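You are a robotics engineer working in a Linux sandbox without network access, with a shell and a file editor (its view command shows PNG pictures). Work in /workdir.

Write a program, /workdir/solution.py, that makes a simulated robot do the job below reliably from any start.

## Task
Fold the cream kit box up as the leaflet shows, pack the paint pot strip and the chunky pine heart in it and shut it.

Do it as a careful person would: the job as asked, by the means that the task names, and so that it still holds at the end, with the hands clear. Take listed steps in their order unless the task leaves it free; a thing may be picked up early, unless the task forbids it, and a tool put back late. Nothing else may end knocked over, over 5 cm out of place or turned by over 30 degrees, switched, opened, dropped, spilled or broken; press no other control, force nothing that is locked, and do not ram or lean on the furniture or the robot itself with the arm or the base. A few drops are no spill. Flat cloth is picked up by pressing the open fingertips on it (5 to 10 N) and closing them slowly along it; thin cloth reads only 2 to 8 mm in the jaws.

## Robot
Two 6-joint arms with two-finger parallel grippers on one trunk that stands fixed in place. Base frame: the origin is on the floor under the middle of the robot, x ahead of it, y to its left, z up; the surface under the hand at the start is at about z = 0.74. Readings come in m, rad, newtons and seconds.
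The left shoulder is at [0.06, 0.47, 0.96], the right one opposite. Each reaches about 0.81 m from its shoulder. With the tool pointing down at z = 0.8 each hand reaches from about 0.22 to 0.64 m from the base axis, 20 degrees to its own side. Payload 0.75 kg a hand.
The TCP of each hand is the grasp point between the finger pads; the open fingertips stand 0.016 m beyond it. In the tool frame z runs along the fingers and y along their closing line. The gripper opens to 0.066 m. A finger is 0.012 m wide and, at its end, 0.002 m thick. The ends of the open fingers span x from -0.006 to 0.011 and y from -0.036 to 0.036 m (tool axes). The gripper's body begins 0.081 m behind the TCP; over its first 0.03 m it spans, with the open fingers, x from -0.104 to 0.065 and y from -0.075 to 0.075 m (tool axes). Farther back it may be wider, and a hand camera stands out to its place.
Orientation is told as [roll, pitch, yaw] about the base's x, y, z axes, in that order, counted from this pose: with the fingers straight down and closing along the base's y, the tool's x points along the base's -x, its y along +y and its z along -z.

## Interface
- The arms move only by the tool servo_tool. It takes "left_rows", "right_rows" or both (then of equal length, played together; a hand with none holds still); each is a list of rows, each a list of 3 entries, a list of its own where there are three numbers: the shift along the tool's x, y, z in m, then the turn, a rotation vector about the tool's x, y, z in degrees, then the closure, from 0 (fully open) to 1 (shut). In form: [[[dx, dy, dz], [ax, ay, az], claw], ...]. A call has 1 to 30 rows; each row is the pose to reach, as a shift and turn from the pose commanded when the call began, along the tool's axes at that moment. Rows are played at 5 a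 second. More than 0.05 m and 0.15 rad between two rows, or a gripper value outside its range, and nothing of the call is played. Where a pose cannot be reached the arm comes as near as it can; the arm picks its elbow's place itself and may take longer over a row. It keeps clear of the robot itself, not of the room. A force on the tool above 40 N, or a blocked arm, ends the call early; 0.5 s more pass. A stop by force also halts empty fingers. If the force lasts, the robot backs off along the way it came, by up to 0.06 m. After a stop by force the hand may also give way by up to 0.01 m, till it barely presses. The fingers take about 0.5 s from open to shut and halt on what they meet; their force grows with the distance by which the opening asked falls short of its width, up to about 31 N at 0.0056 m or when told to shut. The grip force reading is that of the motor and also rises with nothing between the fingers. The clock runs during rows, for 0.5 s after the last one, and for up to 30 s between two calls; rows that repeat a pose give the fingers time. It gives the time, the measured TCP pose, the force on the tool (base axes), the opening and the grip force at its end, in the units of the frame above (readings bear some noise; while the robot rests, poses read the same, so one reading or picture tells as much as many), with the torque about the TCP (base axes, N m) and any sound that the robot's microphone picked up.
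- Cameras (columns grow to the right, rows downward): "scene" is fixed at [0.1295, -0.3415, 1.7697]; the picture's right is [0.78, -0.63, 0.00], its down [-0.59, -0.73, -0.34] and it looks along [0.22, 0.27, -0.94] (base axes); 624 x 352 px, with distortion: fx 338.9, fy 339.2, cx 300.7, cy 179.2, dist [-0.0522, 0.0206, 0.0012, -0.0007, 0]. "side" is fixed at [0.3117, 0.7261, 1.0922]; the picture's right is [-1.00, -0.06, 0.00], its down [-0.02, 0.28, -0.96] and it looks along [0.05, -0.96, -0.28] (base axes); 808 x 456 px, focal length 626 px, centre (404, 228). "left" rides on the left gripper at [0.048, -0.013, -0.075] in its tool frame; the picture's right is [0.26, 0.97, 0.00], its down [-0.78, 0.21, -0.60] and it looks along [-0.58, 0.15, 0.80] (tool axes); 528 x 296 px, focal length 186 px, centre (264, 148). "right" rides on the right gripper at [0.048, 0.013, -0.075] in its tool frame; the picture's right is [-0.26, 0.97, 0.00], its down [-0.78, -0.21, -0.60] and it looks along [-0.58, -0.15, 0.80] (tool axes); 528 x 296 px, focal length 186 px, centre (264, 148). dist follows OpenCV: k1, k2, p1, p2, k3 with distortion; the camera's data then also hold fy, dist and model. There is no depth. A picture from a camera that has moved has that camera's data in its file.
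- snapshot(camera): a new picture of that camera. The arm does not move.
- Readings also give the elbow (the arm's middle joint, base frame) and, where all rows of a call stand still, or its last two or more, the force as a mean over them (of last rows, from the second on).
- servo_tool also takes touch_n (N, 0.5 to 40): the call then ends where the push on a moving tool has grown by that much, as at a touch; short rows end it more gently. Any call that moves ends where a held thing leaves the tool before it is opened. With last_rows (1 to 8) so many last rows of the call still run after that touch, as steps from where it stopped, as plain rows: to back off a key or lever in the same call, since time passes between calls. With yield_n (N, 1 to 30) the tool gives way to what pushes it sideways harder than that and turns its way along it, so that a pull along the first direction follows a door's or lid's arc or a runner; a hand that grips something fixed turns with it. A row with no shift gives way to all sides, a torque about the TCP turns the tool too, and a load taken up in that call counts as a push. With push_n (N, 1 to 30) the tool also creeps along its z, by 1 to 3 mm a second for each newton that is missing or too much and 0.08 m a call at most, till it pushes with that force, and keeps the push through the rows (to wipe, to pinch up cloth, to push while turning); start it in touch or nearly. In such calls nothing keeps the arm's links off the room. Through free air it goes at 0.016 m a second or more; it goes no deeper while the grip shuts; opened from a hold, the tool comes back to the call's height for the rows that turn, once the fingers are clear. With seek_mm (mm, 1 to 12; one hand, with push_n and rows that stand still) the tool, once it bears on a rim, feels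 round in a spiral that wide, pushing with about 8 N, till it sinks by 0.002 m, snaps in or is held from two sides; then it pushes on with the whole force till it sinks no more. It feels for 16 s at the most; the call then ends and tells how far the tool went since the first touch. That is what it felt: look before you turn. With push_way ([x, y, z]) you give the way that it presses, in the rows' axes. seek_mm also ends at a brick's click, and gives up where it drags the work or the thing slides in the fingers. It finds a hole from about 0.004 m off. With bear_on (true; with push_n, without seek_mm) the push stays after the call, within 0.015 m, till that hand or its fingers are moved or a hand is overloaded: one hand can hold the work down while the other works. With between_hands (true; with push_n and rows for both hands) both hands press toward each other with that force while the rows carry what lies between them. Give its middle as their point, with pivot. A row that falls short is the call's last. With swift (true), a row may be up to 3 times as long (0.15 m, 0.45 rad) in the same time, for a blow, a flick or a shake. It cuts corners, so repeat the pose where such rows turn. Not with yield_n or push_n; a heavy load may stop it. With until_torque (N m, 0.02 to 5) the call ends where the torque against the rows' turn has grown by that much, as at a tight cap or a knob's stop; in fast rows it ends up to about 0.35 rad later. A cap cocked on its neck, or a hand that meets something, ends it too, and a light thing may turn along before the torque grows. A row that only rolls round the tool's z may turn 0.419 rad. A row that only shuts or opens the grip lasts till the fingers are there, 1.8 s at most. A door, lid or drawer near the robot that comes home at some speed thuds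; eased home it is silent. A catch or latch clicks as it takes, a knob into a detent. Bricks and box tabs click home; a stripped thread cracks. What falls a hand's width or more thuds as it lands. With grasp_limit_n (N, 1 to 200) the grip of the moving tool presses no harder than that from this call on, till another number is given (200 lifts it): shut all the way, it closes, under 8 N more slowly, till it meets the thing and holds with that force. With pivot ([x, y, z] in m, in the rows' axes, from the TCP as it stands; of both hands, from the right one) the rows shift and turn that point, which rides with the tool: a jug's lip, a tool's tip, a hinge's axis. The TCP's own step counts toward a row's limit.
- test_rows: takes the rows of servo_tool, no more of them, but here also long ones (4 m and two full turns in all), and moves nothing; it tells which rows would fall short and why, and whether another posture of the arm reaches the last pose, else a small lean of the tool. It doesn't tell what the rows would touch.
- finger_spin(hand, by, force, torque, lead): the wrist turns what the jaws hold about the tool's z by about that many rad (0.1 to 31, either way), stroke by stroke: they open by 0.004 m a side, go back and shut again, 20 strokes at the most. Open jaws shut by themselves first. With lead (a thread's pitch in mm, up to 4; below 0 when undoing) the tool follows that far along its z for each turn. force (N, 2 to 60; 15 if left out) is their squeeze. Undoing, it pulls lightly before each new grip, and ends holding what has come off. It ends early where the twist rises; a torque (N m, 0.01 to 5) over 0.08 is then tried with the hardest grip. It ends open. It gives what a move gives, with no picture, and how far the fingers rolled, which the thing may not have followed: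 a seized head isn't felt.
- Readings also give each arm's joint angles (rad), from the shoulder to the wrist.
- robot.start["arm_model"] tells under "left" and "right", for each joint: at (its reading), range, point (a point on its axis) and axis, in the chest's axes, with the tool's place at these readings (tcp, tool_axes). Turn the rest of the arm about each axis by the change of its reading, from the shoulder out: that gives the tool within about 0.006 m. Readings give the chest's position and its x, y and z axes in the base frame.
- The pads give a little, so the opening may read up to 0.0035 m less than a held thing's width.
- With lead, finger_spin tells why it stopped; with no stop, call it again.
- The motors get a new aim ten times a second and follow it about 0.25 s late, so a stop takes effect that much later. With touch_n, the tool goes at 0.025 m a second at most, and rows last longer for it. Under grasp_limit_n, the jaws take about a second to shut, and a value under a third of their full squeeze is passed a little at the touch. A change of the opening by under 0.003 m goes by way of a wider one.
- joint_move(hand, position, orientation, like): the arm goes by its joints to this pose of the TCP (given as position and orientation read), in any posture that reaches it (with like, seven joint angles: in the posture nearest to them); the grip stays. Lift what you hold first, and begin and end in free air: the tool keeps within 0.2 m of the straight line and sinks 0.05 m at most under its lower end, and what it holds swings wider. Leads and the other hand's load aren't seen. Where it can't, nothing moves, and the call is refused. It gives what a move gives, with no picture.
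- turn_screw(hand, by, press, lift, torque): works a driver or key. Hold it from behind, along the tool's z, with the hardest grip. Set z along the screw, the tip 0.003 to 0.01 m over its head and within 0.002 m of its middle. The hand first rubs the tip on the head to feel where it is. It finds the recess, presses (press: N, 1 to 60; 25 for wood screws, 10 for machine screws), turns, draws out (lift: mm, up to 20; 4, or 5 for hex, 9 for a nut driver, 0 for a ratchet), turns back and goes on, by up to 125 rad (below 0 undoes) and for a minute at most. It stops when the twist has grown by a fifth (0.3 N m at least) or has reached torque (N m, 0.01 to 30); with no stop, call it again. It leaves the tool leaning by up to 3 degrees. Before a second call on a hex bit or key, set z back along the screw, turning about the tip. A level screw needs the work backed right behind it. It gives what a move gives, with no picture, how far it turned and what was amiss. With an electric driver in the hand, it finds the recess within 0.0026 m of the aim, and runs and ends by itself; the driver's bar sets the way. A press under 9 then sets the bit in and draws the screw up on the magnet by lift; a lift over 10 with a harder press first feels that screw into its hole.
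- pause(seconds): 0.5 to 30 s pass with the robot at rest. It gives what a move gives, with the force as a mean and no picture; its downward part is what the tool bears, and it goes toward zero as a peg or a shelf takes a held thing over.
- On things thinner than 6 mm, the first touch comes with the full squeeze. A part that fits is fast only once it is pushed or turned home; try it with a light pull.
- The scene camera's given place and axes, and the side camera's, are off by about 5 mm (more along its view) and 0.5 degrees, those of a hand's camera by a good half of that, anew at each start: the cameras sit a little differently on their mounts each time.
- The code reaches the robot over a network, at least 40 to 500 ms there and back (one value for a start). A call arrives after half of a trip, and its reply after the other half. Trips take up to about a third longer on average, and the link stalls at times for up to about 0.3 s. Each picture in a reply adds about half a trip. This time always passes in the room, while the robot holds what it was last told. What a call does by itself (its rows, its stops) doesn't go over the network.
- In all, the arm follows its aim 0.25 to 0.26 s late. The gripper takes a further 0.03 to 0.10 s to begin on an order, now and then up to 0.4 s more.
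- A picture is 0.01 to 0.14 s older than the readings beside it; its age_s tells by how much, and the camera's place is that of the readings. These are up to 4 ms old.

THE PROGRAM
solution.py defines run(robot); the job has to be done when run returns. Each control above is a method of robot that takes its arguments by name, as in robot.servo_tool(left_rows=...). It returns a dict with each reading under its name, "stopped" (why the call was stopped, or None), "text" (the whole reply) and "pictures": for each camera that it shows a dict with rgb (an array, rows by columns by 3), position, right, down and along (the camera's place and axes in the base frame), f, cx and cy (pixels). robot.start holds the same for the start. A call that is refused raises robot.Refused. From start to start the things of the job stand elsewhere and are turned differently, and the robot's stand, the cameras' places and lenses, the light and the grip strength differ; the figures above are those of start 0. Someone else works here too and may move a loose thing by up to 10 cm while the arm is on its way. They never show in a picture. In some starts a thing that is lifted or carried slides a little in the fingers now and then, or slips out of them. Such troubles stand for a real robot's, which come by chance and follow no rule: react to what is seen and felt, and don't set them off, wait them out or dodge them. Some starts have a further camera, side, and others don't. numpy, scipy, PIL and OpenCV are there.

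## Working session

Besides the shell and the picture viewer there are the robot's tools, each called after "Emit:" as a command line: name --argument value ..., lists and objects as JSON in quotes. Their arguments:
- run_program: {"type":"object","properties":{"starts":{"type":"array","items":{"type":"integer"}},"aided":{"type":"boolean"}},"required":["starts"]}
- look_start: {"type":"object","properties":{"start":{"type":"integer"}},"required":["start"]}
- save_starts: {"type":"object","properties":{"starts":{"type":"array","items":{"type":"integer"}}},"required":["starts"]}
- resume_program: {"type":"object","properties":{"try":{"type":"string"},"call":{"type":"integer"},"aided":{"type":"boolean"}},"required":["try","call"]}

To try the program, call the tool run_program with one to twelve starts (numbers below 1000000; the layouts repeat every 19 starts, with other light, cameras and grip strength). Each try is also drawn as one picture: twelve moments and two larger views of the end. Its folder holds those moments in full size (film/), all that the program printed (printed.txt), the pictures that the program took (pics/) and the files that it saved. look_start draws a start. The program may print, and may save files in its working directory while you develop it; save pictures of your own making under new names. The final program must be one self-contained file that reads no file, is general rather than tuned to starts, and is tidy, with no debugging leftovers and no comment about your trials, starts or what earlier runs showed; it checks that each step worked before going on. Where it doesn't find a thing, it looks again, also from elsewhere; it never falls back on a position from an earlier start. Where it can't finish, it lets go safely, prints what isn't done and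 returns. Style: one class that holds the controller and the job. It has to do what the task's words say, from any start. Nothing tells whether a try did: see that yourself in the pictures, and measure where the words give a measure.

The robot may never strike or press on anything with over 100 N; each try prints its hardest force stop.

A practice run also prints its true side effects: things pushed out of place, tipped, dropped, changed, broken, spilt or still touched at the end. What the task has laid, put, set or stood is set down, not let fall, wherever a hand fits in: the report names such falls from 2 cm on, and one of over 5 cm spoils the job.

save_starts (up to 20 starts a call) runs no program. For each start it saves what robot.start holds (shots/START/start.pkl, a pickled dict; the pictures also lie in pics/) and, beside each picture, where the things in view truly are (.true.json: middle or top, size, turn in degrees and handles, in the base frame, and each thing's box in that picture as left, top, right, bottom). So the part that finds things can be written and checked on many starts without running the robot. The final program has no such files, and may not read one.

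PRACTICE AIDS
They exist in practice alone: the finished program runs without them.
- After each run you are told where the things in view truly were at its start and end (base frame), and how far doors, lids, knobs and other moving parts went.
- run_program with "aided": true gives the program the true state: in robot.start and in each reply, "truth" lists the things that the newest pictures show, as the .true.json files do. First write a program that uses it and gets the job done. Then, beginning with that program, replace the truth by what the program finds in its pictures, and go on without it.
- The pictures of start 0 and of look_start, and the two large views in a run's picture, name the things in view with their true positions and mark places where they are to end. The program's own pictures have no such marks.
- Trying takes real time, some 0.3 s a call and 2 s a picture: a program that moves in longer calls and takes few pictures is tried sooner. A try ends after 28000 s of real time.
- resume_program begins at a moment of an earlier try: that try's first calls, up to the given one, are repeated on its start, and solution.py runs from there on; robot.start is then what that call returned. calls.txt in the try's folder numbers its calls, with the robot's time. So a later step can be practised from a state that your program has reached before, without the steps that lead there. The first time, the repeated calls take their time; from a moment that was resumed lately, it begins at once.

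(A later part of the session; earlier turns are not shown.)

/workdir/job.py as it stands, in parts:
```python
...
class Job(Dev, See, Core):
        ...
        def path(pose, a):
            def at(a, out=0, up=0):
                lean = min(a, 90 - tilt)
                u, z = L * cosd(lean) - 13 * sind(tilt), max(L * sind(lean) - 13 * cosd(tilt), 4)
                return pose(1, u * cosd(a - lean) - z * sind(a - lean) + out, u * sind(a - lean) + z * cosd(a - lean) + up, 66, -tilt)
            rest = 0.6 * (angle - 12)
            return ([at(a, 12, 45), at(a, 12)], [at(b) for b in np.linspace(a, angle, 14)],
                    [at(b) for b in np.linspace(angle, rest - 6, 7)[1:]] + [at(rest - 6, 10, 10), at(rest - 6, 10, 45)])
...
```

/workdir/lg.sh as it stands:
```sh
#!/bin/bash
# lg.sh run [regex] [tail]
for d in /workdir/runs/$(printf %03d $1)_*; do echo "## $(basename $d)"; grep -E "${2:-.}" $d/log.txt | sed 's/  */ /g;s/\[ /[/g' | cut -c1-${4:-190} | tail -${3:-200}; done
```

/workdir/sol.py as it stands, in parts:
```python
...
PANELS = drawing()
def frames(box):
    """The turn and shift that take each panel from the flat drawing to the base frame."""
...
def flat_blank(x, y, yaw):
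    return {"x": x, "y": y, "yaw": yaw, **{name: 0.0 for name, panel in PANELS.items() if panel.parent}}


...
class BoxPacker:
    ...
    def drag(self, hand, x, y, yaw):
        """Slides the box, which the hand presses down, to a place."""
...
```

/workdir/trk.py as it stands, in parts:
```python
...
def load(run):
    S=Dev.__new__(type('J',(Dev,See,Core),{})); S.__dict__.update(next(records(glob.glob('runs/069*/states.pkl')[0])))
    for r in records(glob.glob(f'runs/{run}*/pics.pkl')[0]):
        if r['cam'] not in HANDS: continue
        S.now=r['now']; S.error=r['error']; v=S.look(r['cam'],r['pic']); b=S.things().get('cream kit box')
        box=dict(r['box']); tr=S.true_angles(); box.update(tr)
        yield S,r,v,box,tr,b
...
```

Emit:
run_program --starts '[7,10,3,0,15]' --aided true

```text
start 7: the program ran to its end; ended at 234 s after 140 calls; force stops 0; side effects: none; picture: runs/080_start7/film.png
truly, at the start (base frame, m): cream kit box middle [0.417, -0.063, 0.741], turned -165.0 degrees; paint pot strip middle [0.696, 0.164, 0.752], turned -79.0 degrees; cream kit box inside top [0.417, -0.065, 0.742], turned -165.0 degrees; chunky pine heart middle [0.308, 0.175, 0.75], turned -155.0 degrees; cream kit box right side middle [0.318, -0.09, 0.741], turned to -0.0 degrees (shut 90.0, open 0.0); cream kit box right back ear middle [0.346, -0.193, 0.741], turned to 0.0 degrees (shut 90.0, open 0.0); cream kit box inner wall middle [0.373, 0.096, 0.741], turned to -0.0 degrees (shut 90.0, open 0.0); cream kit box right front ear middle [0.29, 0.013, 0.741], turned to -0.0 degrees (shut 90.0, open 0.0); cream kit box back wall middle [0.445, -0.166, 0.741], turned to -0.0 degrees (shut 90.0, open 0.0); cream kit box wall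 top middle [0.381, 0.068, 0.741], turned to -0.0 degrees (shut 90.0, open 0.0); cream kit box front wall middle [0.389, 0.04, 0.741], turned to -0.0 degrees (shut 90.0, open 0.0); cream kit box left front ear middle [0.487, 0.067, 0.741], turned to -0.0 degrees (shut 90.0, open 0.0); cream kit box left side middle [0.516, -0.036, 0.741], turned to -0.0 degrees (shut 90.0, open 0.0); cream kit box right lid wing middle [0.383, -0.293, 0.741], turned to 0.0 degrees (shut 90.0, open 0.0); cream kit box left back ear middle [0.543, -0.139, 0.741], turned to 0.0 degrees (shut 90.0, open 0.0); cream kit box lid middle [0.472, -0.265, 0.741], turned to 0.0 degrees (shut 90.0, open 0.0)
truly, at the end (base frame, m): cream kit box middle [0.309, -0.026, 0.741], turned -167.0 degrees; paint pot strip middle [0.302, 0.319, 0.752], turned -179.0 degrees; cream kit box inside top [0.31, -0.028, 0.742], turned -167.0 degrees; chunky pine heart middle [0.271, 0.266, 0.75], turned -46.0 degrees; cream kit box right lid wing middle [0.268, -0.255, 0.741], turned to 0.1 degrees (shut 90.0, open 0.0); cream kit box right back ear middle [0.234, -0.153, 0.742], turned to 0.3 degrees (shut 90.0, open 0.0); cream kit box lid middle [0.357, -0.23, 0.741], turned to -0.0 degrees (shut 90.0, open 0.0); cream kit box back wall middle [0.334, -0.13, 0.741], turned to -0.0 degrees (shut 90.0, open 0.0); cream kit box lid flap middle [0.38, -0.326, 0.741], turned to 0.0 degrees (shut 90.0, open 0.0); cream kit box left lid wing middle [0.448, -0.212, 0.741], turned to 0.1 degrees (shut 90.0, open 0.0); cream kit box right side middle [0.209, -0.05, 0.741], turned to 0.3 degrees (shut 90.0, open 0.0); cream kit box left back ear middle [0.433, -0.106, 0.742], turned to 0.3 degrees (shut 90.0, open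 0.0); cream kit box left side middle [0.409, -0.003, 0.741], turned to 0.3 degrees (shut 90.0, open 0.0); cream kit box right front ear middle [0.185, 0.054, 0.741], turned to 0.2 degrees (shut 90.0, open 0.0); cream kit box front wall middle [0.285, 0.078, 0.741], turned to 0.1 degrees (shut 90.0, open 0.0); cream kit box wall top middle [0.278, 0.106, 0.741], turned to -0.0 degrees (shut 90.0, open 0.0)
truly, parts that move: cream kit box right side turns from 90 (shut) to 0 (open) degrees: -0 at the start, -0 to 0.3 on the way, 0.3 at the end; cream kit box right back ear turns from 90 (shut) to 0 (open) degrees: 0 at the start, 0 to 0.3 on the way, 0.3 at the end; cream kit box inner wall turns from 90 (shut) to 0 (open) degrees: -0 at the start, -0 to -0 on the way, 0 at the end; cream kit box right front ear turns from 90 (shut) to 0 (open) degrees: -0 at the start, -0 to 0.2 on the way, 0.2 at the end; cream kit box back wall turns from 90 (shut) to 0 (open) degrees: -0 at the start, -0 to 0.1 on the way, -0 at the end; cream kit box wall top turns from 90 (shut) to 0 (open) degrees: -0 at the start, -0 to -0 on the way, -0 at the end; cream kit box front wall turns from 90 (shut) to 0 (open) degrees: -0 at the start, -0 to 0.2 on the way, 0.1 at the end; cream kit box left front ear turns from 90 (shut) to 0 (open) degrees: -0 at the start, -0 to 0.2 on the way, 0.2 at the end

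start 10: the program ran to its end; ended at 243 s after 144 calls; force stops 0; side effects: none; picture: runs/080_start10/film.png
truly, at the start (base frame, m): cream kit box middle [0.382, -0.011, 0.741], turned -172.0 degrees; paint pot strip middle [0.355, 0.302, 0.752], turned -99.0 degrees; cream kit box inside top [0.382, -0.012, 0.742], turned -172.0 degrees; chunky pine heart middle [0.459, 0.251, 0.75], turned 147.0 degrees; cream kit box right side middle [0.28, -0.025, 0.741], turned to -0.0 degrees (shut 90.0, open 0.0); cream kit box back wall middle [0.396, -0.117, 0.741], turned to -0.0 degrees (shut 90.0, open 0.0); cream kit box right back ear middle [0.295, -0.13, 0.741], turned to 0.0 degrees (shut 90.0, open 0.0); cream kit box front wall middle [0.367, 0.095, 0.741], turned to -0.0 degrees (shut 90.0, open 0.0); cream kit box inner wall middle [0.359, 0.152, 0.741], turned to -0.0 degrees (shut 90.0, open 0.0); cream kit box right front ear middle [0.266, 0.081, 0.741], turned to -0.0 degrees (shut 90.0, open 0.0); cream kit box left side middle [0.484, 0.003, 0.741], turned to -0.0 degrees (shut 90.0, open 0.0); cream kit box wall top middle [0.363, 0.124, 0.741], turned to -0.0 degrees (shut 90.0, open 0.0); cream kit box left back ear middle [0.498, -0.102, 0.741], turned to 0.0 degrees (shut 90.0, open 0.0); cream kit box left front ear middle [0.469, 0.109, 0.741], turned to -0.0 degrees (shut 90.0, open 0.0); cream kit box lid middle [0.41, -0.218, 0.741], turned to 0.0 degrees (shut 90.0, open 0.0); blue sock middle [0.549, 0.345, 0.744], its own corners (two of the hem, then the upper outer ends) [[0.408, 0.382, 0.745], [0.541, 0.279, 0.745], [0.701, 0.352, 0.746], [0.674, 0.402, 0.747]], the middle of its top edge [0.521, 0.35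, 0.741], 100% lying open
truly, at the end (base frame, m): cream kit box middle [0.312, -0.029, 0.741], turned -175.0 degrees; paint pot strip middle [0.355, 0.302, 0.752], turned -99.0 degrees; cream kit box inside top [0.312, -0.03, 0.743], turned -175.0 degrees; chunky pine heart middle [0.272, 0.259, 0.75], turned -90.0 degrees; cream kit box right lid wing middle [0.238, -0.249, 0.741], turned to 0.0 degrees (shut 90.0, open 0.0); cream kit box lid middle [0.33, -0.238, 0.741], turned to 0.0 degrees (shut 90.0, open 0.0); cream kit box back wall middle [0.321, -0.135, 0.741], turned to -0.0 degrees (shut 90.0, open 0.0); cream kit box right back ear middle [0.219, -0.144, 0.741], turned to 0.2 degrees (shut 90.0, open 0.0); cream kit box lid flap middle [0.338, -0.335, 0.741], turned to 0.0 degrees (shut 90.0, open 0.0); cream kit box left lid wing middle [0.423, -0.233, 0.741], turned to 0.0 degrees (shut 90.0, open 0.0); cream kit box left back ear middle [0.423, -0.126, 0.741], turned to 0.2 degrees (shut 90.0, open 0.0); cream kit box right side middle [0.209, -0.038, 0.741], turned to 0.3 degrees (shut 90.0, open 0.0); cream kit box left side middle [0.414, -0.02, 0.741], turned to 0.3 degrees (shut 90.0, open 0.0); cream kit box front wall middle [0.302, 0.078, 0.741], turned to 0.0 degrees (shut 90.0, open 0.0); cream kit box right front ear middle [0.2, 0.069, 0.741], turned to -0.0 degrees (shut 90.0, open 0.0); cream kit box wall top middle [0.3, 0.107, 0.741], turned to 0.0 degrees (shut 90.0, open 0.0)
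truly, parts that move: cream kit box right side turns from 90 (shut) to 0 (open) degrees: -0 at the start, -0 to 0.3 on the way, 0.3 at the end; cream kit box back wall turns from 90 (shut) to 0 (open) degrees: -0 at the start, -0 to 0.1 on the way, -0 at the end; cream kit box right back ear turns from 90 (shut) to 0 (open) degrees: 0 at the start, 0 to 0.2 on the way, 0.2 at the end; cream kit box front wall turns from 90 (shut) to 0 (open) degrees: -0 at the start, -0 to -0 on the way, 0 at the end; cream kit box inner wall turns from 90 (shut) to 0 (open) degrees: -0 at the start, -0 to -0 on the way, 0 at the end; cream kit box right front ear turns from 90 (shut) to 0 (open) degrees: -0 at the start, -0 to -0 on the way, -0 at the end; cream kit box left side turns from 90 (shut) to 0 (open) degrees: -0 at the start, -0 to 0.3 on the way, 0.3 at the end; cream kit box wall top turns from 90 (shut) to 0 (open) degrees: -0 at the start, -0 to -0 on the way, 0 at the end

start 3: the program ran to its end; ended at 293 s after 149 calls; force stops 1, the hardest at 40 N; side effects: none; picture: runs/080_start3/film.png
truly, at the start (base frame, m): cream kit box middle [0.311, -0.225, 0.741], turned 156.0 degrees; paint pot strip middle [0.315, 0.099, 0.752], turned -149.0 degrees; cream kit box inside top [0.31, -0.227, 0.742], turned 156.0 degrees; chunky pine heart middle [0.576, -0.069, 0.75], turned -84.0 degrees; cream kit box back wall middle [0.267, -0.323, 0.741], turned to -0.0 degrees (shut 90.0, open 0.0); cream kit box left back ear middle [0.361, -0.364, 0.741], turned to 0.0 degrees (shut 90.0, open 0.0); cream kit box right front ear middle [0.26, -0.086, 0.741], turned to -0.0 degrees (shut 90.0, open 0.0); cream kit box left side middle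 [0.404, -0.267, 0.741], turned to -0.0 degrees (shut 90.0, open 0.0); cream kit box inner wall middle [0.377, -0.075, 0.741], turned to -0.0 degrees (shut 90.0, open 0.0); cream kit box lid middle [0.226, -0.417, 0.741], turned to 0.0 degrees (shut 90.0, open 0.0); cream kit box left lid wing middle [0.309, -0.458, 0.741], turned to 0.0 degrees (shut 90.0, open 0.0); cream kit box wall top middle [0.366, -0.101, 0.741], turned to -0.0 degrees (shut 90.0, open 0.0); cream kit box front wall middle [0.354, -0.127, 0.741], turned to -0.0 degrees (shut 90.0, open 0.0); cream kit box right side middle [0.217, -0.184, 0.741], turned to -0.0 degrees (shut 90.0, open 0.0); cream kit box left front ear middle [0.448, -0.169, 0.741], turned to -0.0 degrees (shut 90.0, open 0.0); cream kit box lid flap middle [0.186, -0.507, 0.741], turned to 0.0 degrees (shut 90.0, open 0.0)
truly, at the end (base frame, m): cream kit box middle [0.352, -0.039, 0.741], turned 161.0 degrees; paint pot strip middle [0.286, 0.261, 0.752], turned 180.0 degrees; cream kit box inside top [0.351, -0.04, 0.742], turned 161.0 degrees; chunky pine heart middle [0.372, 0.32, 0.75], turned 1.0 degrees; cream kit box lid middle [0.284, -0.237, 0.741], turned to -0.0 degrees (shut 90.0, open 0.0); cream kit box back wall middle [0.317, -0.14, 0.741], turned to 0.0 degrees (shut 90.0, open 0.0); cream kit box right lid wing middle [0.195, -0.21, 0.741], turned to 0.2 degrees (shut 90.0, open 0.0); cream kit box right back ear middle [0.22, -0.106, 0.742], turned to 0.3 degrees (shut 90.0, open 0.0); cream kit box left lid wing middle [0.37, -0.27, 0.741], turned to 0.0 degrees (shut 90.0, open 0.0); cream kit box lid flap middle [0.252, -0.33, 0.741], turned to 0.0 degrees (shut 90.0, open 0.0); cream kit box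 left back ear middle [0.414, -0.173, 0.742], turned to 0.3 degrees (shut 90.0, open 0.0); cream kit box right side middle [0.255, -0.005, 0.741], turned to 0.3 degrees (shut 90.0, open 0.0); cream kit box left side middle [0.449, -0.072, 0.741], turned to 0.3 degrees (shut 90.0, open 0.0); cream kit box front wall middle [0.387, 0.062, 0.741], turned to -0.0 degrees (shut 90.0, open 0.0); cream kit box right front ear middle [0.29, 0.096, 0.741], turned to 0.2 degrees (shut 90.0, open 0.0); cream kit box left front ear middle [0.484, 0.029, 0.741], turned to 0.1 degrees (shut 90.0, open 0.0)
truly, parts that move: cream kit box back wall turns from 90 (shut) to 0 (open) degrees: -0 at the start, -0 to 0.1 on the way, 0 at the end; cream kit box left back ear turns from 90 (shut) to 0 (open) degrees: 0 at the start, 0 to 0.4 on the way, 0.3 at the end; cream kit box right front ear turns from 90 (shut) to 0 (open) degrees: -0 at the start, -0 to 0.2 on the way, 0.2 at the end; cream kit box left side turns from 90 (shut) to 0 (open) degrees: -0 at the start, -0 to 0.3 on the way, 0.3 at the end; cream kit box inner wall turns from 90 (shut) to 0 (open) degrees: -0 at the start, -0 to -0 on the way, 0 at the end; cream kit box lid turns from 90 (shut) to 0 (open) degrees: 0 at the start, -0.1 to 0 on the way, -0 at the end; cream kit box left lid wing turns from 90 (shut) to 0 (open) degrees: 0 at the start, 0 to 0 on the way, 0 at the end; cream kit box wall top turns from 90 (shut) to 0 (open) degrees: -0 at the start, -0 to -0 on the way, 0 at the end

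start 0: the program ran to its end; ended at 123 s after 71 calls; force stops 1, the hardest at 40 N; side effects: none; picture: runs/080_start0/film.png
truly, at the start (base frame, m): cream kit box middle [0.438, -0.236, 0.741], turned 143.0 degrees; paint pot strip middle [0.532, 0.143, 0.752], turned 20.0 degrees; cream kit box inside top [0.437, -0.237, 0.742], turned 143.0 degrees; chunky pine heart middle [0.381, 0.161, 0.75], turned -122.0 degrees; cream kit box right side middle [0.356, -0.174, 0.741], turned to -0.0 degrees (shut 90.0, open 0.0); cream kit box right back ear middle [0.292, -0.259, 0.741], turned to 0.0 degrees (shut 90.0, open 0.0); cream kit box right front ear middle [0.421, -0.089, 0.741], turned to -0.0 degrees (shut 90.0, open 0.0); cream kit box back wall middle [0.374, -0.321, 0.741], turned to -0.0 degrees (shut 90.0, open 0.0); cream kit box right lid wing middle [0.236, -0.35, 0.741], turned to 0.0 degrees (shut 90.0, open 0.0); cream kit box front wall middle [0.503, -0.151, 0.741], turned to -0.0 degrees (shut 90.0, open 0.0); cream kit box wall top middle [0.52, -0.128, 0.741], turned to -0.0 degrees (shut 90.0, open 0.0); cream kit box inner wall middle [0.538, -0.105, 0.741], turned to -0.0 degrees (shut 90.0, open 0.0); cream kit box lid middle [0.312, -0.403, 0.741], turned to 0.0 degrees (shut 90.0, open 0.0)
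truly, at the end (base frame, m): cream kit box middle [0.438, -0.236, 0.741], turned 143.0 degrees; paint pot strip middle [0.472, 0.168, 0.752], turned 21.0 degrees; cream kit box inside top [0.437, -0.237, 0.742], turned 143.0 degrees; chunky pine heart middle [0.274, 0.261, 0.75], turned -134.0 degrees; blue sock middle [0.649, 0.295, 0.744], its own corners (two of the hem, then the upper outer ends) [[0.508, 0.332, 0.745], [0.641, 0.229, 0.745], [0.801, 0.302, 0.746], [0.774, 0.352, 0.747]], the middle of its top edge [0.621, 0.3, 0.741], 100% lying open; cream kit box lid middle [0.312, -0.403, 0.741], turned to 0.0 degrees (shut 90.0, open 0.0); cream kit box right lid wing middle [0.236, -0.35, 0.741], turned to 0.0 degrees (shut 90.0, open 0.0); cream kit box inner wall middle [0.538, -0.105, 0.741], turned to -0.0 degrees (shut 90.0, open 0.0); cream kit box lid flap middle [0.252, -0.481, 0.741], turned to 0.0 degrees (shut 90.0, open 0.0); cream kit box back wall middle [0.374, -0.321, 0.741], turned to -0.0 degrees (shut 90.0, open 0.0); cream kit box left lid wing middle [0.383, -0.462, 0.741], turned to 0.0 degrees (shut 90.0, open 0.0); cream kit box right front ear middle [0.421, -0.089, 0.741], turned to -0.0 degrees (shut 90.0, open 0.0); cream kit box right back ear middle [0.292, -0.259, 0.741], turned to 0.0 degrees (shut 90.0, open 0.0); blue sock middle [0.649, 0.39, 0.744], its own corners (two of the hem, then the upper outer ends) [[0.508, 0.427, 0.745], [0.641, 0.324, 0.745], [0.801, 0.397, 0.746], [0.774, 0.447, 0.747]], the middle of its top edge [0.621, 0.395, 0.741], 100% lying open; cream kit box wall top middle [0.52, -0.128, 0.741], turned to -0.0 degrees (shut 90.0, open 0.0); cream kit box left back ear middle [0.455, -0.383, 0.741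], turned to 0.0 degrees (shut 90.0, open 0.0)
truly, parts that move: cream kit box right side turns from 90 (shut) to 0 (open) degrees: -0 at the start, -0 to -0 on the way, -0 at the end; cream kit box right back ear turns from 90 (shut) to 0 (open) degrees: 0 at the start, 0 to 0 on the way, 0 at the end; cream kit box right front ear turns from 90 (shut) to 0 (open) degrees: -0 at the start, -0 to -0 on the way, -0 at the end; cream kit box back wall turns from 90 (shut) to 0 (open) degrees: -0 at the start, -0 to -0 on the way, -0 at the end; cream kit box right lid wing turns from 90 (shut) to 0 (open) degrees: 0 at the start, 0 to 0 on the way, 0 at the end; cream kit box front wall turns from 90 (shut) to 0 (open) degrees: -0 at the start, -0 to -0 on the way, -0 at the end; cream kit box wall top turns from 90 (shut) to 0 (open) degrees: -0 at the start, -0 to -0 on the way, -0 at the end; cream kit box inner wall turns from 90 (shut) to 0 (open) degrees: -0 at the start, -0 to -0 on the way, -0 at the end

start 15: the program ran to its end; ended at 231 s after 131 calls; force stops 1, the hardest at 40 N; side effects: none; picture: runs/080_start15/film.png
truly, at the start (base frame, m): cream kit box middle [0.281, -0.241, 0.741], turned -171.0 degrees; paint pot strip middle [0.313, 0.148, 0.752], turned 0.0 degrees; cream kit box inside top [0.282, -0.242, 0.742], turned -171.0 degrees; chunky pine heart middle [0.329, 0.07, 0.75], turned -41.0 degrees; cream kit box left back ear middle [0.399, -0.33, 0.741], turned to 0.0 degrees (shut 90.0, open 0.0); cream kit box left side middle [0.383, -0.225, 0.741], turned to -0.0 degrees (shut 90.0, open 0.0); cream kit box back wall middle [0.298, -0.347, 0.741], turned to -0.0 degrees (shut 90.0, open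 0.0); cream kit box inner wall middle [0.256, -0.078, 0.741], turned to -0.0 degrees (shut 90.0, open 0.0); cream kit box left lid wing middle [0.406, -0.437, 0.741], turned to 0.0 degrees (shut 90.0, open 0.0); cream kit box left front ear middle [0.366, -0.119, 0.741], turned to -0.0 degrees (shut 90.0, open 0.0); kit box leaflet middle [0.62, -0.227, 0.873], turned -89.0 degrees; cream kit box wall top middle [0.26, -0.107, 0.741], turned to -0.0 degrees (shut 90.0, open 0.0); cream kit box lid middle [0.314, -0.448, 0.741], turned to 0.0 degrees (shut 90.0, open 0.0); cream kit box front wall middle [0.265, -0.135, 0.741], turned to -0.0 degrees (shut 90.0, open 0.0); cream kit box right back ear middle [0.197, -0.362, 0.741], turned to 0.0 degrees (shut 90.0, open 0.0); cream kit box right side middle [0.18, -0.257, 0.741], turned to -0.0 degrees (shut 90.0, open 0.0)
truly, at the end (base frame, m): cream kit box middle [0.312, -0.038, 0.741], turned -173.0 degrees; paint pot strip middle [0.307, 0.258, 0.752], turned -2.0 degrees; cream kit box inside top [0.313, -0.039, 0.742], turned -173.0 degrees; chunky pine heart middle [0.291, 0.346, 0.75], turned 46.0 degrees; cream kit box right lid wing middle [0.246, -0.26, 0.741], turned to 0.0 degrees (shut 90.0, open 0.0); cream kit box lid middle [0.338, -0.246, 0.741], turned to -0.0 degrees (shut 90.0, open 0.0); cream kit box right back ear middle [0.224, -0.155, 0.741], turned to 0.3 degrees (shut 90.0, open 0.0); cream kit box back wall middle [0.325, -0.144, 0.741], turned to 0.0 degrees (shut 90.0, open 0.0); cream kit box lid flap middle [0.349, -0.343, 0.741], turned to 0.0 degrees (shut 90.0, open 0.0); cream kit box left lid wing middle [0.43, -0.238, 0.741], turned to 0.1 degrees (shut 90.0, open 0.0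); cream kit box left back ear middle [0.427, -0.131, 0.741], turned to 0.2 degrees (shut 90.0, open 0.0); cream kit box right side middle [0.211, -0.05, 0.741], turned to 0.3 degrees (shut 90.0, open 0.0); cream kit box left side middle [0.414, -0.025, 0.741], turned to 0.2 degrees (shut 90.0, open 0.0); cream kit box right front ear middle [0.198, 0.056, 0.741], turned to 0.1 degrees (shut 90.0, open 0.0); cream kit box front wall middle [0.3, 0.069, 0.741], turned to 0.0 degrees (shut 90.0, open 0.0); kit box leaflet middle [0.62, -0.227, 0.873], turned -89.0 degrees
truly, parts that move: cream kit box left back ear turns from 90 (shut) to 0 (open) degrees: 0 at the start, 0 to 0.2 on the way, 0.2 at the end; cream kit box left side turns from 90 (shut) to 0 (open) degrees: -0 at the start, -0 to 0.2 on the way, 0.2 at the end; cream kit box back wall turns from 90 (shut) to 0 (open) degrees: -0 at the start, -0 to 0.1 on the way, 0 at the end; cream kit box inner wall turns from 90 (shut) to 0 (open) degrees: -0 at the start, -0 to -0 on the way, -0 at the end; cream kit box left lid wing turns from 90 (shut) to 0 (open) degrees: 0 at the start, 0 to 0.1 on the way, 0.1 at the end; cream kit box left front ear turns from 90 (shut) to 0 (open) degrees: -0 at the start, -0 to 0.2 on the way, 0.1 at the end; cream kit box wall top turns from 90 (shut) to 0 (open) degrees: -0 at the start, -0 to -0 on the way, 0 at the end; cream kit box lid turns from 90 (shut) to 0 (open) degrees: 0 at the start, -0.1 to 0 on the way, -0 at the end
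```

```bash
cd /workdir && ./lg.sh 80 'FAILED|TROUBLE|CRASH|REPLY|see |DONE' 30 200
```

```text
## 080_start0
[26 48] == DONE learn_arms box=438,-236,143 cpu 3
[48 89] REPLY stopped in row 2 (left hand) the force on the tool passed its limit at 40 N (the readings are from park>carry>release:906
[48 89] TROUBLE the arm was stopped: stopped in row 2 (left hand): the force on the tool passed its limit park>carry>release:906
[48 89] FAILED the arm was stopped: stopped in row 2 (left hand): the force on the tool passed @ ['release:906', 'move:427', 'play:89', 'play:412'] box=438,-236,143
[68 122] FAILED the fingers missed the paint pot strip @ ['park:923', 'carry:68', 'carry:882'] box=438,-236,143
## 080_start10
[26 53] == DONE learn_arms box=382,-11,188 cpu 3
[57 113] == DONE park box=382,-11,188 cpu 7
[61 120] see lay_out 390,-13,188 off [8 -2 0] 
[71 136] see shift 322,-29,186 off [8 -2 0] 
[80 150] see shift 320,-31,185 off [8 -2 0] 
[89 164] see shift 321,-31,185 off [9 -2 0] 
[98 177] see shift 322,-30,185 off [9 -1 0] 
[98 177] FAILED the box doesn't slide into place @ ['lay_out:1000', 'shift:994'] box=313,-29,185
[104 186] see lay_out 321,-31,185 off [8 -2 0] 
[113 199] see shift 322,-29,185 off [9 -1 0] 
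[122 213] see shift 322,-30,185 off [9 -2 0] 
[131 227] see shift 323,-30,185 off [10 -2 0] 
[141 241] see shift 321,-31,185 off [9 -2 0] 
[141 241] FAILED the box doesn't slide into place @ ['lay_out:1000', 'shift:994'] box=312,-29,185
## 080_start15
[26 48] == DONE learn_arms box=281,-241,189 cpu 3
[69 143] == DONE park box=281,-241,189 cpu 7
[73 150] see lay_out 289,-237,189 off [8 4 0] 
[78 158] REPLY stopped in row 3 (right hand) the force on the tool passed its limit at 40 N (the readings are from lay_out>shift>drag:970
[78 158] TROUBLE the arm was stopped: stopped in row 3 (right hand): the force on the tool passed its limit lay_out>shift>drag:970
[78 158] FAILED the arm was stopped: stopped in row 3 (right hand): the force on the tool passed @ ['drag:970', 'move:427', 'play:89', 'play:412'] box=289,-237,189
[85 168] see lay_out 297,-233,189 off [8 4 0] 
[100 190] see shift 318,-38,187 off [6 4 0] 
[110 204] see shift 319,-32,187 off [5 4 0] 
[119 217] see shift 320,-32,187 off [6 4 0] 
[128 230] see shift 318,-34,187 off [6 4 0] 
[128 230] FAILED the box doesn't slide into place @ ['lay_out:1000', 'shift:994'] box=312,-38,187
## 080_start3
[26 53] == DONE learn_arms box=311,-225,156 cpu 3
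[84 185] == DONE park box=311,-225,156 cpu 8
[88 192] see lay_out 317,-226,156 off [6 -1 0] 
[96 208] REPLY stopped in row 5 (right hand) the force on the tool passed its limit at 40 N (the readings are from lay_out>shift>drag:970
[96 208] TROUBLE the arm was stopped: stopped in row 5 (right hand): the force on the tool passed its limit lay_out>shift>drag:970
[96 208] FAILED the arm was stopped: stopped in row 5 (right hand): the force on the tool passed @ ['drag:970', 'move:427', 'play:89', 'play:412'] box=316,-204,156
[103 218] see lay_out 323,-203,156 off [7 1 0] 
[117 243] see shift 303,-47,170 off [-11 3 11] 
[127 259] see shift 293,-22,170 off [-35 11 10] 
[137 276] see shift 320,-27,169 off [-32 11 8] 
[146 291] see shift 319,-26,169 off [-33 13 8] 
[146 291] FAILED the box doesn't slide into place @ ['lay_out:1000', 'shift:994'] box=352,-39,161
## 080_start7
[26 48] == DONE learn_arms box=417,-63,195 cpu 3
[45 82] FAILED the fingers missed the pine heart @ ['park:923', 'carry:68', 'carry:882'] box=417,-63,195
[88 167] == DONE park box=417,-63,195 cpu 9
[92 173] see lay_out 423,-64,195 off [6 -1 0] 
[104 189] see shift 328,-32,193 off [9 -1 -1] 
[115 204] see shift 333,-34,191 off [19 -3 -3] 
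[125 217] see shift 308,-29,193 off [9 -1 -1] 
[137 232] see shift 327,-25,191 off [18 1 -2] 
[137 232] FAILED the box doesn't slide into place @ ['lay_out:1000', 'shift:994'] box=309,-26,193
```

```bash
cd /workdir && for s in 10 15 3; do echo "# $s"; grep -E "drag|press|hold_down|let_up" runs/080_start$s/moves.txt | sed 's/  */ /g;s/\[ /[/g' | cut -c1-150 | head -22; done; echo; grep -E "spy|carry" runs/080_start0/log.txt runs/080_start7/log.txt | sed 's/  */ /g' | cut -c14-170
```

```text
# 10
52 press:438 l [65.1 -286.6 3.2] lag [3. -2.6 -3.8] F [-0. -0. 0.] op 48.4 32.3 | box=382,-11,188
53 press:440 l [65.6 -287.4 1.8] lag [3.5 -3.3 -1.4] F [2. -3. 14.] op 48.4 32.9 | box=382,-11,188
62 hold_down:445 r [4.2 34.7 30.9] lag [4.2 -0.3 -1.1] F [-0. -1. 1.] op 65.8 0.0 | box=382,-11,188
63 hold_down:446 r [4.3 34.6 2.4] lag [4.3 -0.4 0.4] F [4. 4. 6.] op 65.7 0.1 | box=382,-11,188
64 press:438 r [3.5 34. 1.8] lag [3.5 -1. -0.2] F [0. 0. 15.] op 65.4 0.1 | box=382,-10,188
65 press:440 r [3.5 34. 1.9] lag [3.5 -1. 0.1] F [3. 4. 19.] op 65.4 0.1 | box=382,-10,188
66 drag:970 r [71.3 47.9 2.1] lag [-8.6 7.7 0.3] F [-7. -4. 7.] op 66.0 0.1 | box=324,-32,185
67 drag:970 r [82.5 39.6 2.6] lag [-6. 7.1 0.8] F [-1. 2. 2.] op 66.1 0.1 | box=314,-27,186
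68 drag:975 r [82.5 39.3 2.3] lag [-0. -0.3 0.5] F [-3. -4. 8.] op 66.0 0.1 | box=314,-27,186
69 let_up:451 r [4.1 34.9 39.7] lag [-2.1 1. -2.1] F [-0. -1. -3.] op 66.0 0.0 | box=314,-27,186
72 hold_down:445 r [3. 34. 29.9] lag [3. -1. -2.1] F [-1. -0. 2.] op 66.0 0.1 | box=314,-27,186
73 hold_down:446 r [3.1 34.5 2.5] lag [3.1 -0.5 0.5] F [1. 0. 6.] op 65.8 0.1 | box=314,-27,186
74 press:438 r [2.9 34.2 2.3] lag [2.9 -0.8 0.3] F [2. 4. 14.] op 65.5 0.1 | box=314,-27,186
75 press:440 r [2.8 34.3 2.3] lag [2.8 -0.7 0. ] F [1. 1. 19.] op 65.8 0.1 | box=314,-27,186
76 drag:970 r [7.1 35.9 2.2] lag [-1.6 1. -0.1] F [-6. -5. 8.] op 66.0 0.1 | box=313,-28,185
77 drag:975 r [7.1 36.2 2.1] lag [0. 0.3 -0.2] F [-3. -3. 6.] op 65.9 0.0 | box=313,-28,185
78 let_up:451 r [1.1 35.8 39.7] lag [-0. 0.6 -2.6] F [0. -0. -3.] op 66.3 0.2 | box=312,-29,185
81 hold_down:445 r [2.3 36.9 29.6] lag [2.3 1.9 -2.4] F [-2. -1. 1.] op 66.3 0.1 | box=312,-29,185
82 hold_down:446 r [2.4 36.3 2.6] lag [2.4 1.3 0.6] F [2. 1. 6.] op 65.8 0.1 | box=312,-29,185
83 press:438 r [2. 35.8 2.4] lag [2. 0.8 0.4] F [1. 2. 16.] op 65.3 0.1 | box=312,-28,185
84 press:440 r [1.9 35.8 2.3] lag [1.9 0.8 -0.1] F [2. 4. 22.] op 65.3 0.2 | box=313,-28,185
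85 drag:970 r [4.7 35.6 2.1] lag [-0.6 1. -0.3] F [-2. -2. 10.] op 65.9 0.1 | box=313,-28,185
# 15
47 press:438 l [-99.7 -491.9 2.5] lag [3. -5.6 -5.2] F [0. -0. 2.] op 21.8 31.5 | box=281,-241,189
48 press:440 l [-100.7 -491. 2. ] lag [2. -4.8 -0.6] F [3. -5. 22.] op 21.8 31.9 | box=281,-241,189
64 press:438 l [-91.4 -572.7 2.6] lag [3.6 -4.1 -4.4] F [-1. 1. 2.] op 48.4 33.7 | box=281,-241,189
65 press:440 l [-91.2 -572.8 0.6] lag [3.7 -4.3 -2. ] F [4. -3. 22.] op 48.4 32.4 | box=281,-241,189
74 hold_down:445 r [4.9 36.9 29. ] lag [4.9 1.9 -3. ] F [-1. 1. 1.] op 66.0 0.1 | box=281,-241,189
75 hold_down:446 r [3.7 36.3 2.9] lag [3.7 1.3 0.9] F [7. 5. 25.] op 65.1 0.0 | box=281,-241,189
76 press:438 r [3.5 36.5 2.8] lag [3.5 1.5 0.8] F [7. 5. 30.] op 65.1 0.0 | box=281,-241,189
77 press:440 r [3.5 36.5 2.9] lag [3.5 1.5 0.1] F [5. 5. 30.] op 65.3 0.0 | box=281,-241,189
78 drag:970 r [-3.1 33.8 3. ] lag [0. 0. 0.] F [1. -0. 4.] op 66.3 0.1 | box=289,-237,189
86 hold_down:445 r [-0.3 34.4 32.1] lag [-0.3 -0.6 0.1] F [-0. -1. 1.] op 66.3 0.1 | box=289,-237,189
87 hold_down:446 r [-0. 34.1 3.6] lag [-0. -0.9 1.6] F [-1. -1. 1.] op 66.3 0.0 | box=289,-237,189
88 press:438 r [0.1 34.4 3.1] lag [0.1 -0.6 1.1] F [-3. 0. 7.] op 66.3 0.0 | box=289,-237,189
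89 press:440 r [0.3 34.8 3.2] lag [0.3 -0.2 0.1] F [-2. -1. 7.] op 66.2 0.1 | box=288,-237,188
90 drag:970 r [-12.8 32.1 2.9] lag [4.6 -5.7 -0.2] F [8. -1. 13.] op 66.3 0.1 | box=304,-233,187
91 drag:970 r [-18.4 37.4 3. ] lag [3.4 -6. -0.1] F [4. -2. 9.] op 65.8 0.0 | box=310,-237,186
92 drag:975 r [-18.7 37.8 3. ] lag [-0.2 0.4 -0.1] F [2. 2. 9.] op 65.8 0.0 | box=310,-237,186
93 drag:970 r [-6. -163.3 3.3] lag [-4.9 5. 0.2] F [2. 7. 12.] op 65.5 0.1 | box=317,-46,187
94 drag:970 r [-4.7 -167.1 3.3] lag [-8.6 6.2 0.2] F [1. 8. 11.] op 65.5 0.0 | box=316,-42,187
95 drag:970 r [-4.3 -166.9 3.3] lag [-11.8 7.5 0.2] F [-5. 0. 12.] op 65.5 0.0 | box=316,-42,187
96 drag:970 r [-1.3 -167.9 3.3] lag [-12.1 7.9 0.2] F [-5. -2. 6.] op 66.0 0.1 | box=313,-41,187
97 drag:975 r [-1.5 -168. 3.3] lag [-0.1 -0.1 0.3] F [-2. -3. 4.] op 66.0 0.0 | box=313,-41,187
98 let_up:451 r [-2.1 32.4 48.3] lag [-0.8 -2.6 5.2] F [-0. 0. -2.] op 66.0 0.1 | box=312,-42,187
# 3
47 press:438 l [225.9 -432.6 3.1] lag [3.9 -1.4 -4.6] F [0. 1. 8.] op 20.8 28.3 | box=311,-225,156
48 press:440 l [225.6 -432.4 2.8] lag [3.6 -1.3 -0.3] F [2. -1. 18.] op 20.8 28.6 | box=311,-225,156
64 press:438 r [183.8 -343.3 9.7] lag [1.9 -0.3 0.6] F [-0. -5. 13.] op 48.6 28.1 | box=311,-225,156
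65 press:440 r [183.8 -343.3 9.7] lag [1.9 -0.3 0. ] F [-0. -1. 9.] op 48.6 29.0 | box=311,-225,156
79 press:438 l [177.5 -519.5 1.8] lag [5.2 -0.7 -5.2] F [0. -1. 1.] op 48.6 28.2 | box=311,-225,156
80 press:440 l [178. -519.8 0.6] lag [5.7 -0.9 -1.2] F [4. -1. 17.] op 48.6 28.4 | box=311,-225,156
89 hold_down:445 r [1.4 37.4 29.8] lag [1.4 2.4 -2.2] F [-0. -0. 1.] op 64.5 0.1 | box=311,-225,156
90 hold_down:446 r [1.7 37.1 2.2] lag [1.7 2.1 0.2] F [1. 3. 14.] op 63.8 0.0 | box=311,-225,156
91 press:438 r [1.5 36.9 2.1] lag [1.5 1.9 0.1] F [1. 5. 22.] op 63.4 0.1 | box=311,-225,156
92 press:440 r [1.4 36.9 2.1] lag [1.4 1.9 0. ] F [1. 4. 25.] op 63.8 0.1 | box=311,-225,156
93 drag:970 r [-13.3 33.3 2.3] lag [3.2 0.2 0.2] F [6. 7. 23.] op 64.4 0.1 | box=311,-225,156
94 drag:970 r [-13.6 33. 2.3] lag [6.2 0.2 0.3] F [7. 7. 21.] op 64.5 0.0 | box=311,-225,156
95 drag:975 r [-13.1 33.7 2.3] lag [0.5 0.6 0.2] F [-1. -3. 9.] op 64.7 0.4 | box=311,-225,156
96 drag:970 r [-0.6 14.6 2.6] lag [0. 0. 0.] F [-2. -2. 3.] op 65.9 0.1 | box=316,-204,156
104 hold_down:445 r [-0.4 36. 34.8] lag [-0.4 1. 2.8] F [-0. -1. 1.] op 66.0 0.0 | box=316,-204,156
105 hold_down:446 r [-0.2 35.4 4.4] lag [-0.2 0.4 2.4] F [-0. -1. 2.] op 66.0 0.1 | box=316,-204,156
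106 press:438 r [0.5 36.9 2.6] lag [0.5 1.9 0.6] F [1. -0. 3.] op 66.0 0.1 | box=316,-204,156
107 press:440 r [0.4 36.9 2.6] lag [0.4 1.9 0. ] F [-0. -1. 8.] op 66.0 0.1 | box=316,-204,156
108 drag:970 r [-12.9 35. 2.3] lag [-1.4 -0.2 -0.2] F [0. -0. 6.] op 66.0 0.1 | box=316,-204,156
109 drag:975 r [-13.1 35. 2.3] lag [-0.2 -0.1 -0.2] F [2. 1. 5.] op 66.0 0.0 | box=316,-204,156
110 drag:970 r [-10.2 -126.2 3.2] lag [-9.1 9.8 0.6] F [2. 8. 13.] op 64.9 0.2 | box=326,-61,159
111 drag:970 r [-6.8 -135.7 3.2] lag [-14.7 10.1 0.6] F [-1. 6. 10.] op 65.2 0.0 | box=323,-52,159

t0/log.txt:[31 57] spy paint 0.95 [538. 135. 200.] [532. 143. 752.] 20.0 0
t0/log.txt:[35 65] spy pine 0.89 [386. 156. 238.] [381. 161. 750.] 238.0 0
t0/log.txt:[37 67] spy pine 0.88 [386. 156. 238.] [381. 161. 750.] 238.0 0
t0/log.txt:[39 71] carry pine left tilt 0 head 314 to [290. 260. 746.] cpu 5
t0/log.txt:[41 76] spy pine 0.97 [387. 155. 236.] [381. 161. 750.] 238.0 0
t0/log.txt:[48 89] REPLY stopped in row 2 (left hand) the force on the tool passed its limit at 40 N (the readings are from park>carry>release:906
t0/log.txt:[48 89] TROUBLE the arm was stopped: stopped in row 2 (left hand): the force on the tool passed its limit park>carry>release:906
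t0/log.txt:[54 98] spy paint 0.96 [539. 135. 200.] [532. 143. 752.] 20.0 0
t0/log.txt:[56 101] spy pine 0.87 [280. 257. 224.] [274. 261. 750.] 226.0 0
t0/log.txt:[58 103] spy pine 0.88 [280. 257. 226.] [274. 261. 750.] 226.0 0
t0/log.txt:[60 106] spy paint 0.95 [539. 136. 198.] [532. 143. 752.] 20.0 0
t0/log.txt:[62 110] carry paint left tilt 0 head 270 to [290. 320. 746.] cpu 7
t0/log.txt:[64 114] spy paint 0.92 [539. 137. 200.] [532. 143. 752.] 20.0 0
t0/log.txt:[68 122] FAILED the fingers missed the paint pot strip @ ['park:923', 'carry:68', 'carry:882'] box=438,-236,143
t7/log.txt:[31 56] spy paint 0.91 [706. 161. 280.] [696. 164. 752.] 281.0 0
t7/log.txt:[35 64] spy pine 0.88 [314. 177. 204.] [308. 175. 750.] 205.0 0
t7/log.txt:[37 66] spy pine 0.89 [315. 177. 204.] [308. 175. 750.] 205.0 0
t7/log.txt:[39 70] carry pine left tilt 0 head 314 to [290. 260. 746.] cpu 5
t7/log.txt:[41 74] spy pine 0.95 [314. 175. 204.] [308. 175. 750.] 205.0 0
t7/log.txt:[45 82] FAILED the fingers missed the pine heart @ ['park:923', 'carry:68', 'carry:882'] box=417,-63,195
t7/log.txt:[52 93] spy paint 0.92 [706. 161. 280.] [696. 164. 752.] 281.0 0
t7/log.txt:[54 96] spy pine 0.65 [386. 242. 204.] [382. 242. 750.] 209.0 0
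t7/log.txt:[56 98] spy pine 0.92 [389. 243. 208.] [382. 242. 750.] 209.0 0
t7/log.txt:[58 100] spy pine 0.92 [388. 243. 208.] [382. 242. 750.] 209.0 0
t7/log.txt:[60 104] carry pine left tilt 0 head 46 to [290. 260. 746.] cpu 7
t7/log.txt:[62 112] spy pine 0.96 [389. 241. 208.] [382. 242. 750.] 209.0 0
t7/log.txt:[72 132] spy pine 0.89 [277. 267. 312.] [271. 266. 750.] 314.0 0
t7/log.txt:[74 135] spy paint 0.92 [706. 161. 280.] [696. 164. 752.] 281.0 0
t7/log.txt:[76 139] carry paint left tilt -48 head 120 to [322.2 320. 749.7] cpu 8
t7/log.txt:[78 143] spy paint 0.68 [706. 158. 280.] [696. 164. 752.] 281.0 0
t7/log.txt:[88 167] spy paint 0.98 [310. 320. 2.] [302. 319. 752.] 181.0 0
```

```bash
cd /workdir
python3 - <<'E'
import json,glob,numpy as np
from sol import *
for s in range(19):
    T={}
    for f in glob.glob(f'shots/{s}/pics/*.true.json')+glob.glob(f'shots/{s}/*.true.json'):
        d=json.load(open(f)); d=d if isinstance(d,list) else d.get('things',d.get('truth'))
        for t in d: T[t['name']]=t
    b=T['cream kit box']; box=flat_blank(*b['centre'][:2],b['yaw']%360)
    c=np.vstack([PANELS[n].corners@R.T+t for n,(R,t) in frames(box).items()])
    i,j=c[:,0].argmin(),c[:,0].argmax()
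    o=' '.join(f"{n[:14]}({t['centre'][0]:.2f},{t['centre'][1]:.2f},{t.get('yaw',0):.0f})" for n,t in T.items() if not n.startswith(('cream','paint','chunky')))
    print(s,f"{box['x']:.2f},{box['y']:.2f},{box['yaw']:.0f} min({c[i,0]:.2f},{c[i,1]:.2f}) max({c[j,0]:.2f},{c[j,1]:.2f})",o)
E
python3 - <<'E'
import pickle,glob
def records(path):
    with open(path,'rb') as f:
        while True:
            try: yield pickle.load(f)
            except EOFError: return
import sys; sys.path.insert(0,'/workdir')
for run,nm,rng in (('080_start7','pine',range(39,46)),('080_start0','paint',range(62,69))):
  for d in records(f'/workdir/runs/{run}/states.pkl'):
    if d.get('calls',0) in rng: print(run,d['calls'],d['now']['left_position'],[t['centre'] for t in d['now']['truth'] if nm in t['name']])
E
```

```text
0 0.44,-0.24,143 min(0.19,-0.37) max(0.61,-0.20) 
1 0.46,-0.17,147 min(0.22,-0.33) max(0.63,-0.12) 
2 0.34,-0.10,169 min(0.18,-0.33) max(0.49,-0.01) 
3 0.31,-0.23,156 min(0.10,-0.42) max(0.47,-0.17) 
4 0.37,-0.19,159 min(0.16,-0.39) max(0.53,-0.13) 
5 0.43,-0.07,171 min(0.27,-0.31) max(0.57,0.03) 
6 0.41,-0.30,161 min(0.22,-0.51) max(0.57,-0.23) 
7 0.42,-0.06,195 min(0.26,0.02) max(0.60,-0.29) 
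8 0.42,-0.16,164 min(0.23,-0.38) max(0.57,-0.09) 
9 0.32,-0.03,169 min(0.15,-0.27) max(0.46,0.06) blue sock(0.55,0.34,0)
10 0.38,-0.01,188 min(0.24,0.09) max(0.53,-0.25) blue sock(0.55,0.34,0)
11 0.40,-0.31,211 min(0.23,-0.25) max(0.64,-0.47) 
12 0.35,-0.23,156 min(0.14,-0.42) max(0.52,-0.17) kit box leafle(0.63,-0.23,-102)
13 0.30,-0.17,196 min(0.14,-0.09) max(0.48,-0.39) kit box leafle(0.58,-0.30,-88)
14 0.37,-0.21,177 min(0.24,-0.32) max(0.51,-0.10) 
15 0.28,-0.24,189 min(0.14,-0.15) max(0.44,-0.48) kit box leafle(0.62,-0.23,-89)
16 0.30,-0.13,171 min(0.14,-0.37) max(0.44,-0.03) kit box leafle(0.65,-0.14,-73)
17 0.37,-0.33,194 min(0.22,-0.25) max(0.55,-0.56) 
18 0.36,-0.17,164 min(0.17,-0.39) max(0.51,-0.10) kit box leafle(0.65,-0.18,-91)
080_start7 39 [0.2944, 0.4041, 0.9945] [[0.308, 0.175, 0.75]]
080_start7 41 [0.3198, 0.1854, 0.8627] [[0.308, 0.175, 0.75]]
080_start7 42 [0.3164, 0.1877, 0.7588] [[0.382, 0.242, 0.75]]
080_start7 43 [0.3158, 0.1871, 0.7581] [[0.382, 0.242, 0.75]]
080_start7 44 [0.3149, 0.1875, 0.7565] [[0.382, 0.242, 0.75]]
080_start7 45 [0.319, 0.183, 0.8417] [[0.382, 0.242, 0.75]]
080_start0 62 [0.2991, 0.4102, 0.9977] [[0.532, 0.143, 0.752]]
080_start0 64 [0.5375, 0.1427, 0.8756] [[0.532, 0.143, 0.752]]
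080_start0 65 [0.5383, 0.1462, 0.7666] [[0.473, 0.168, 0.752]]
080_start0 66 [0.5366, 0.1471, 0.7621] [[0.472, 0.168, 0.752]]
080_start0 67 [0.5371, 0.1468, 0.7601] [[0.472, 0.168, 0.752]]
```

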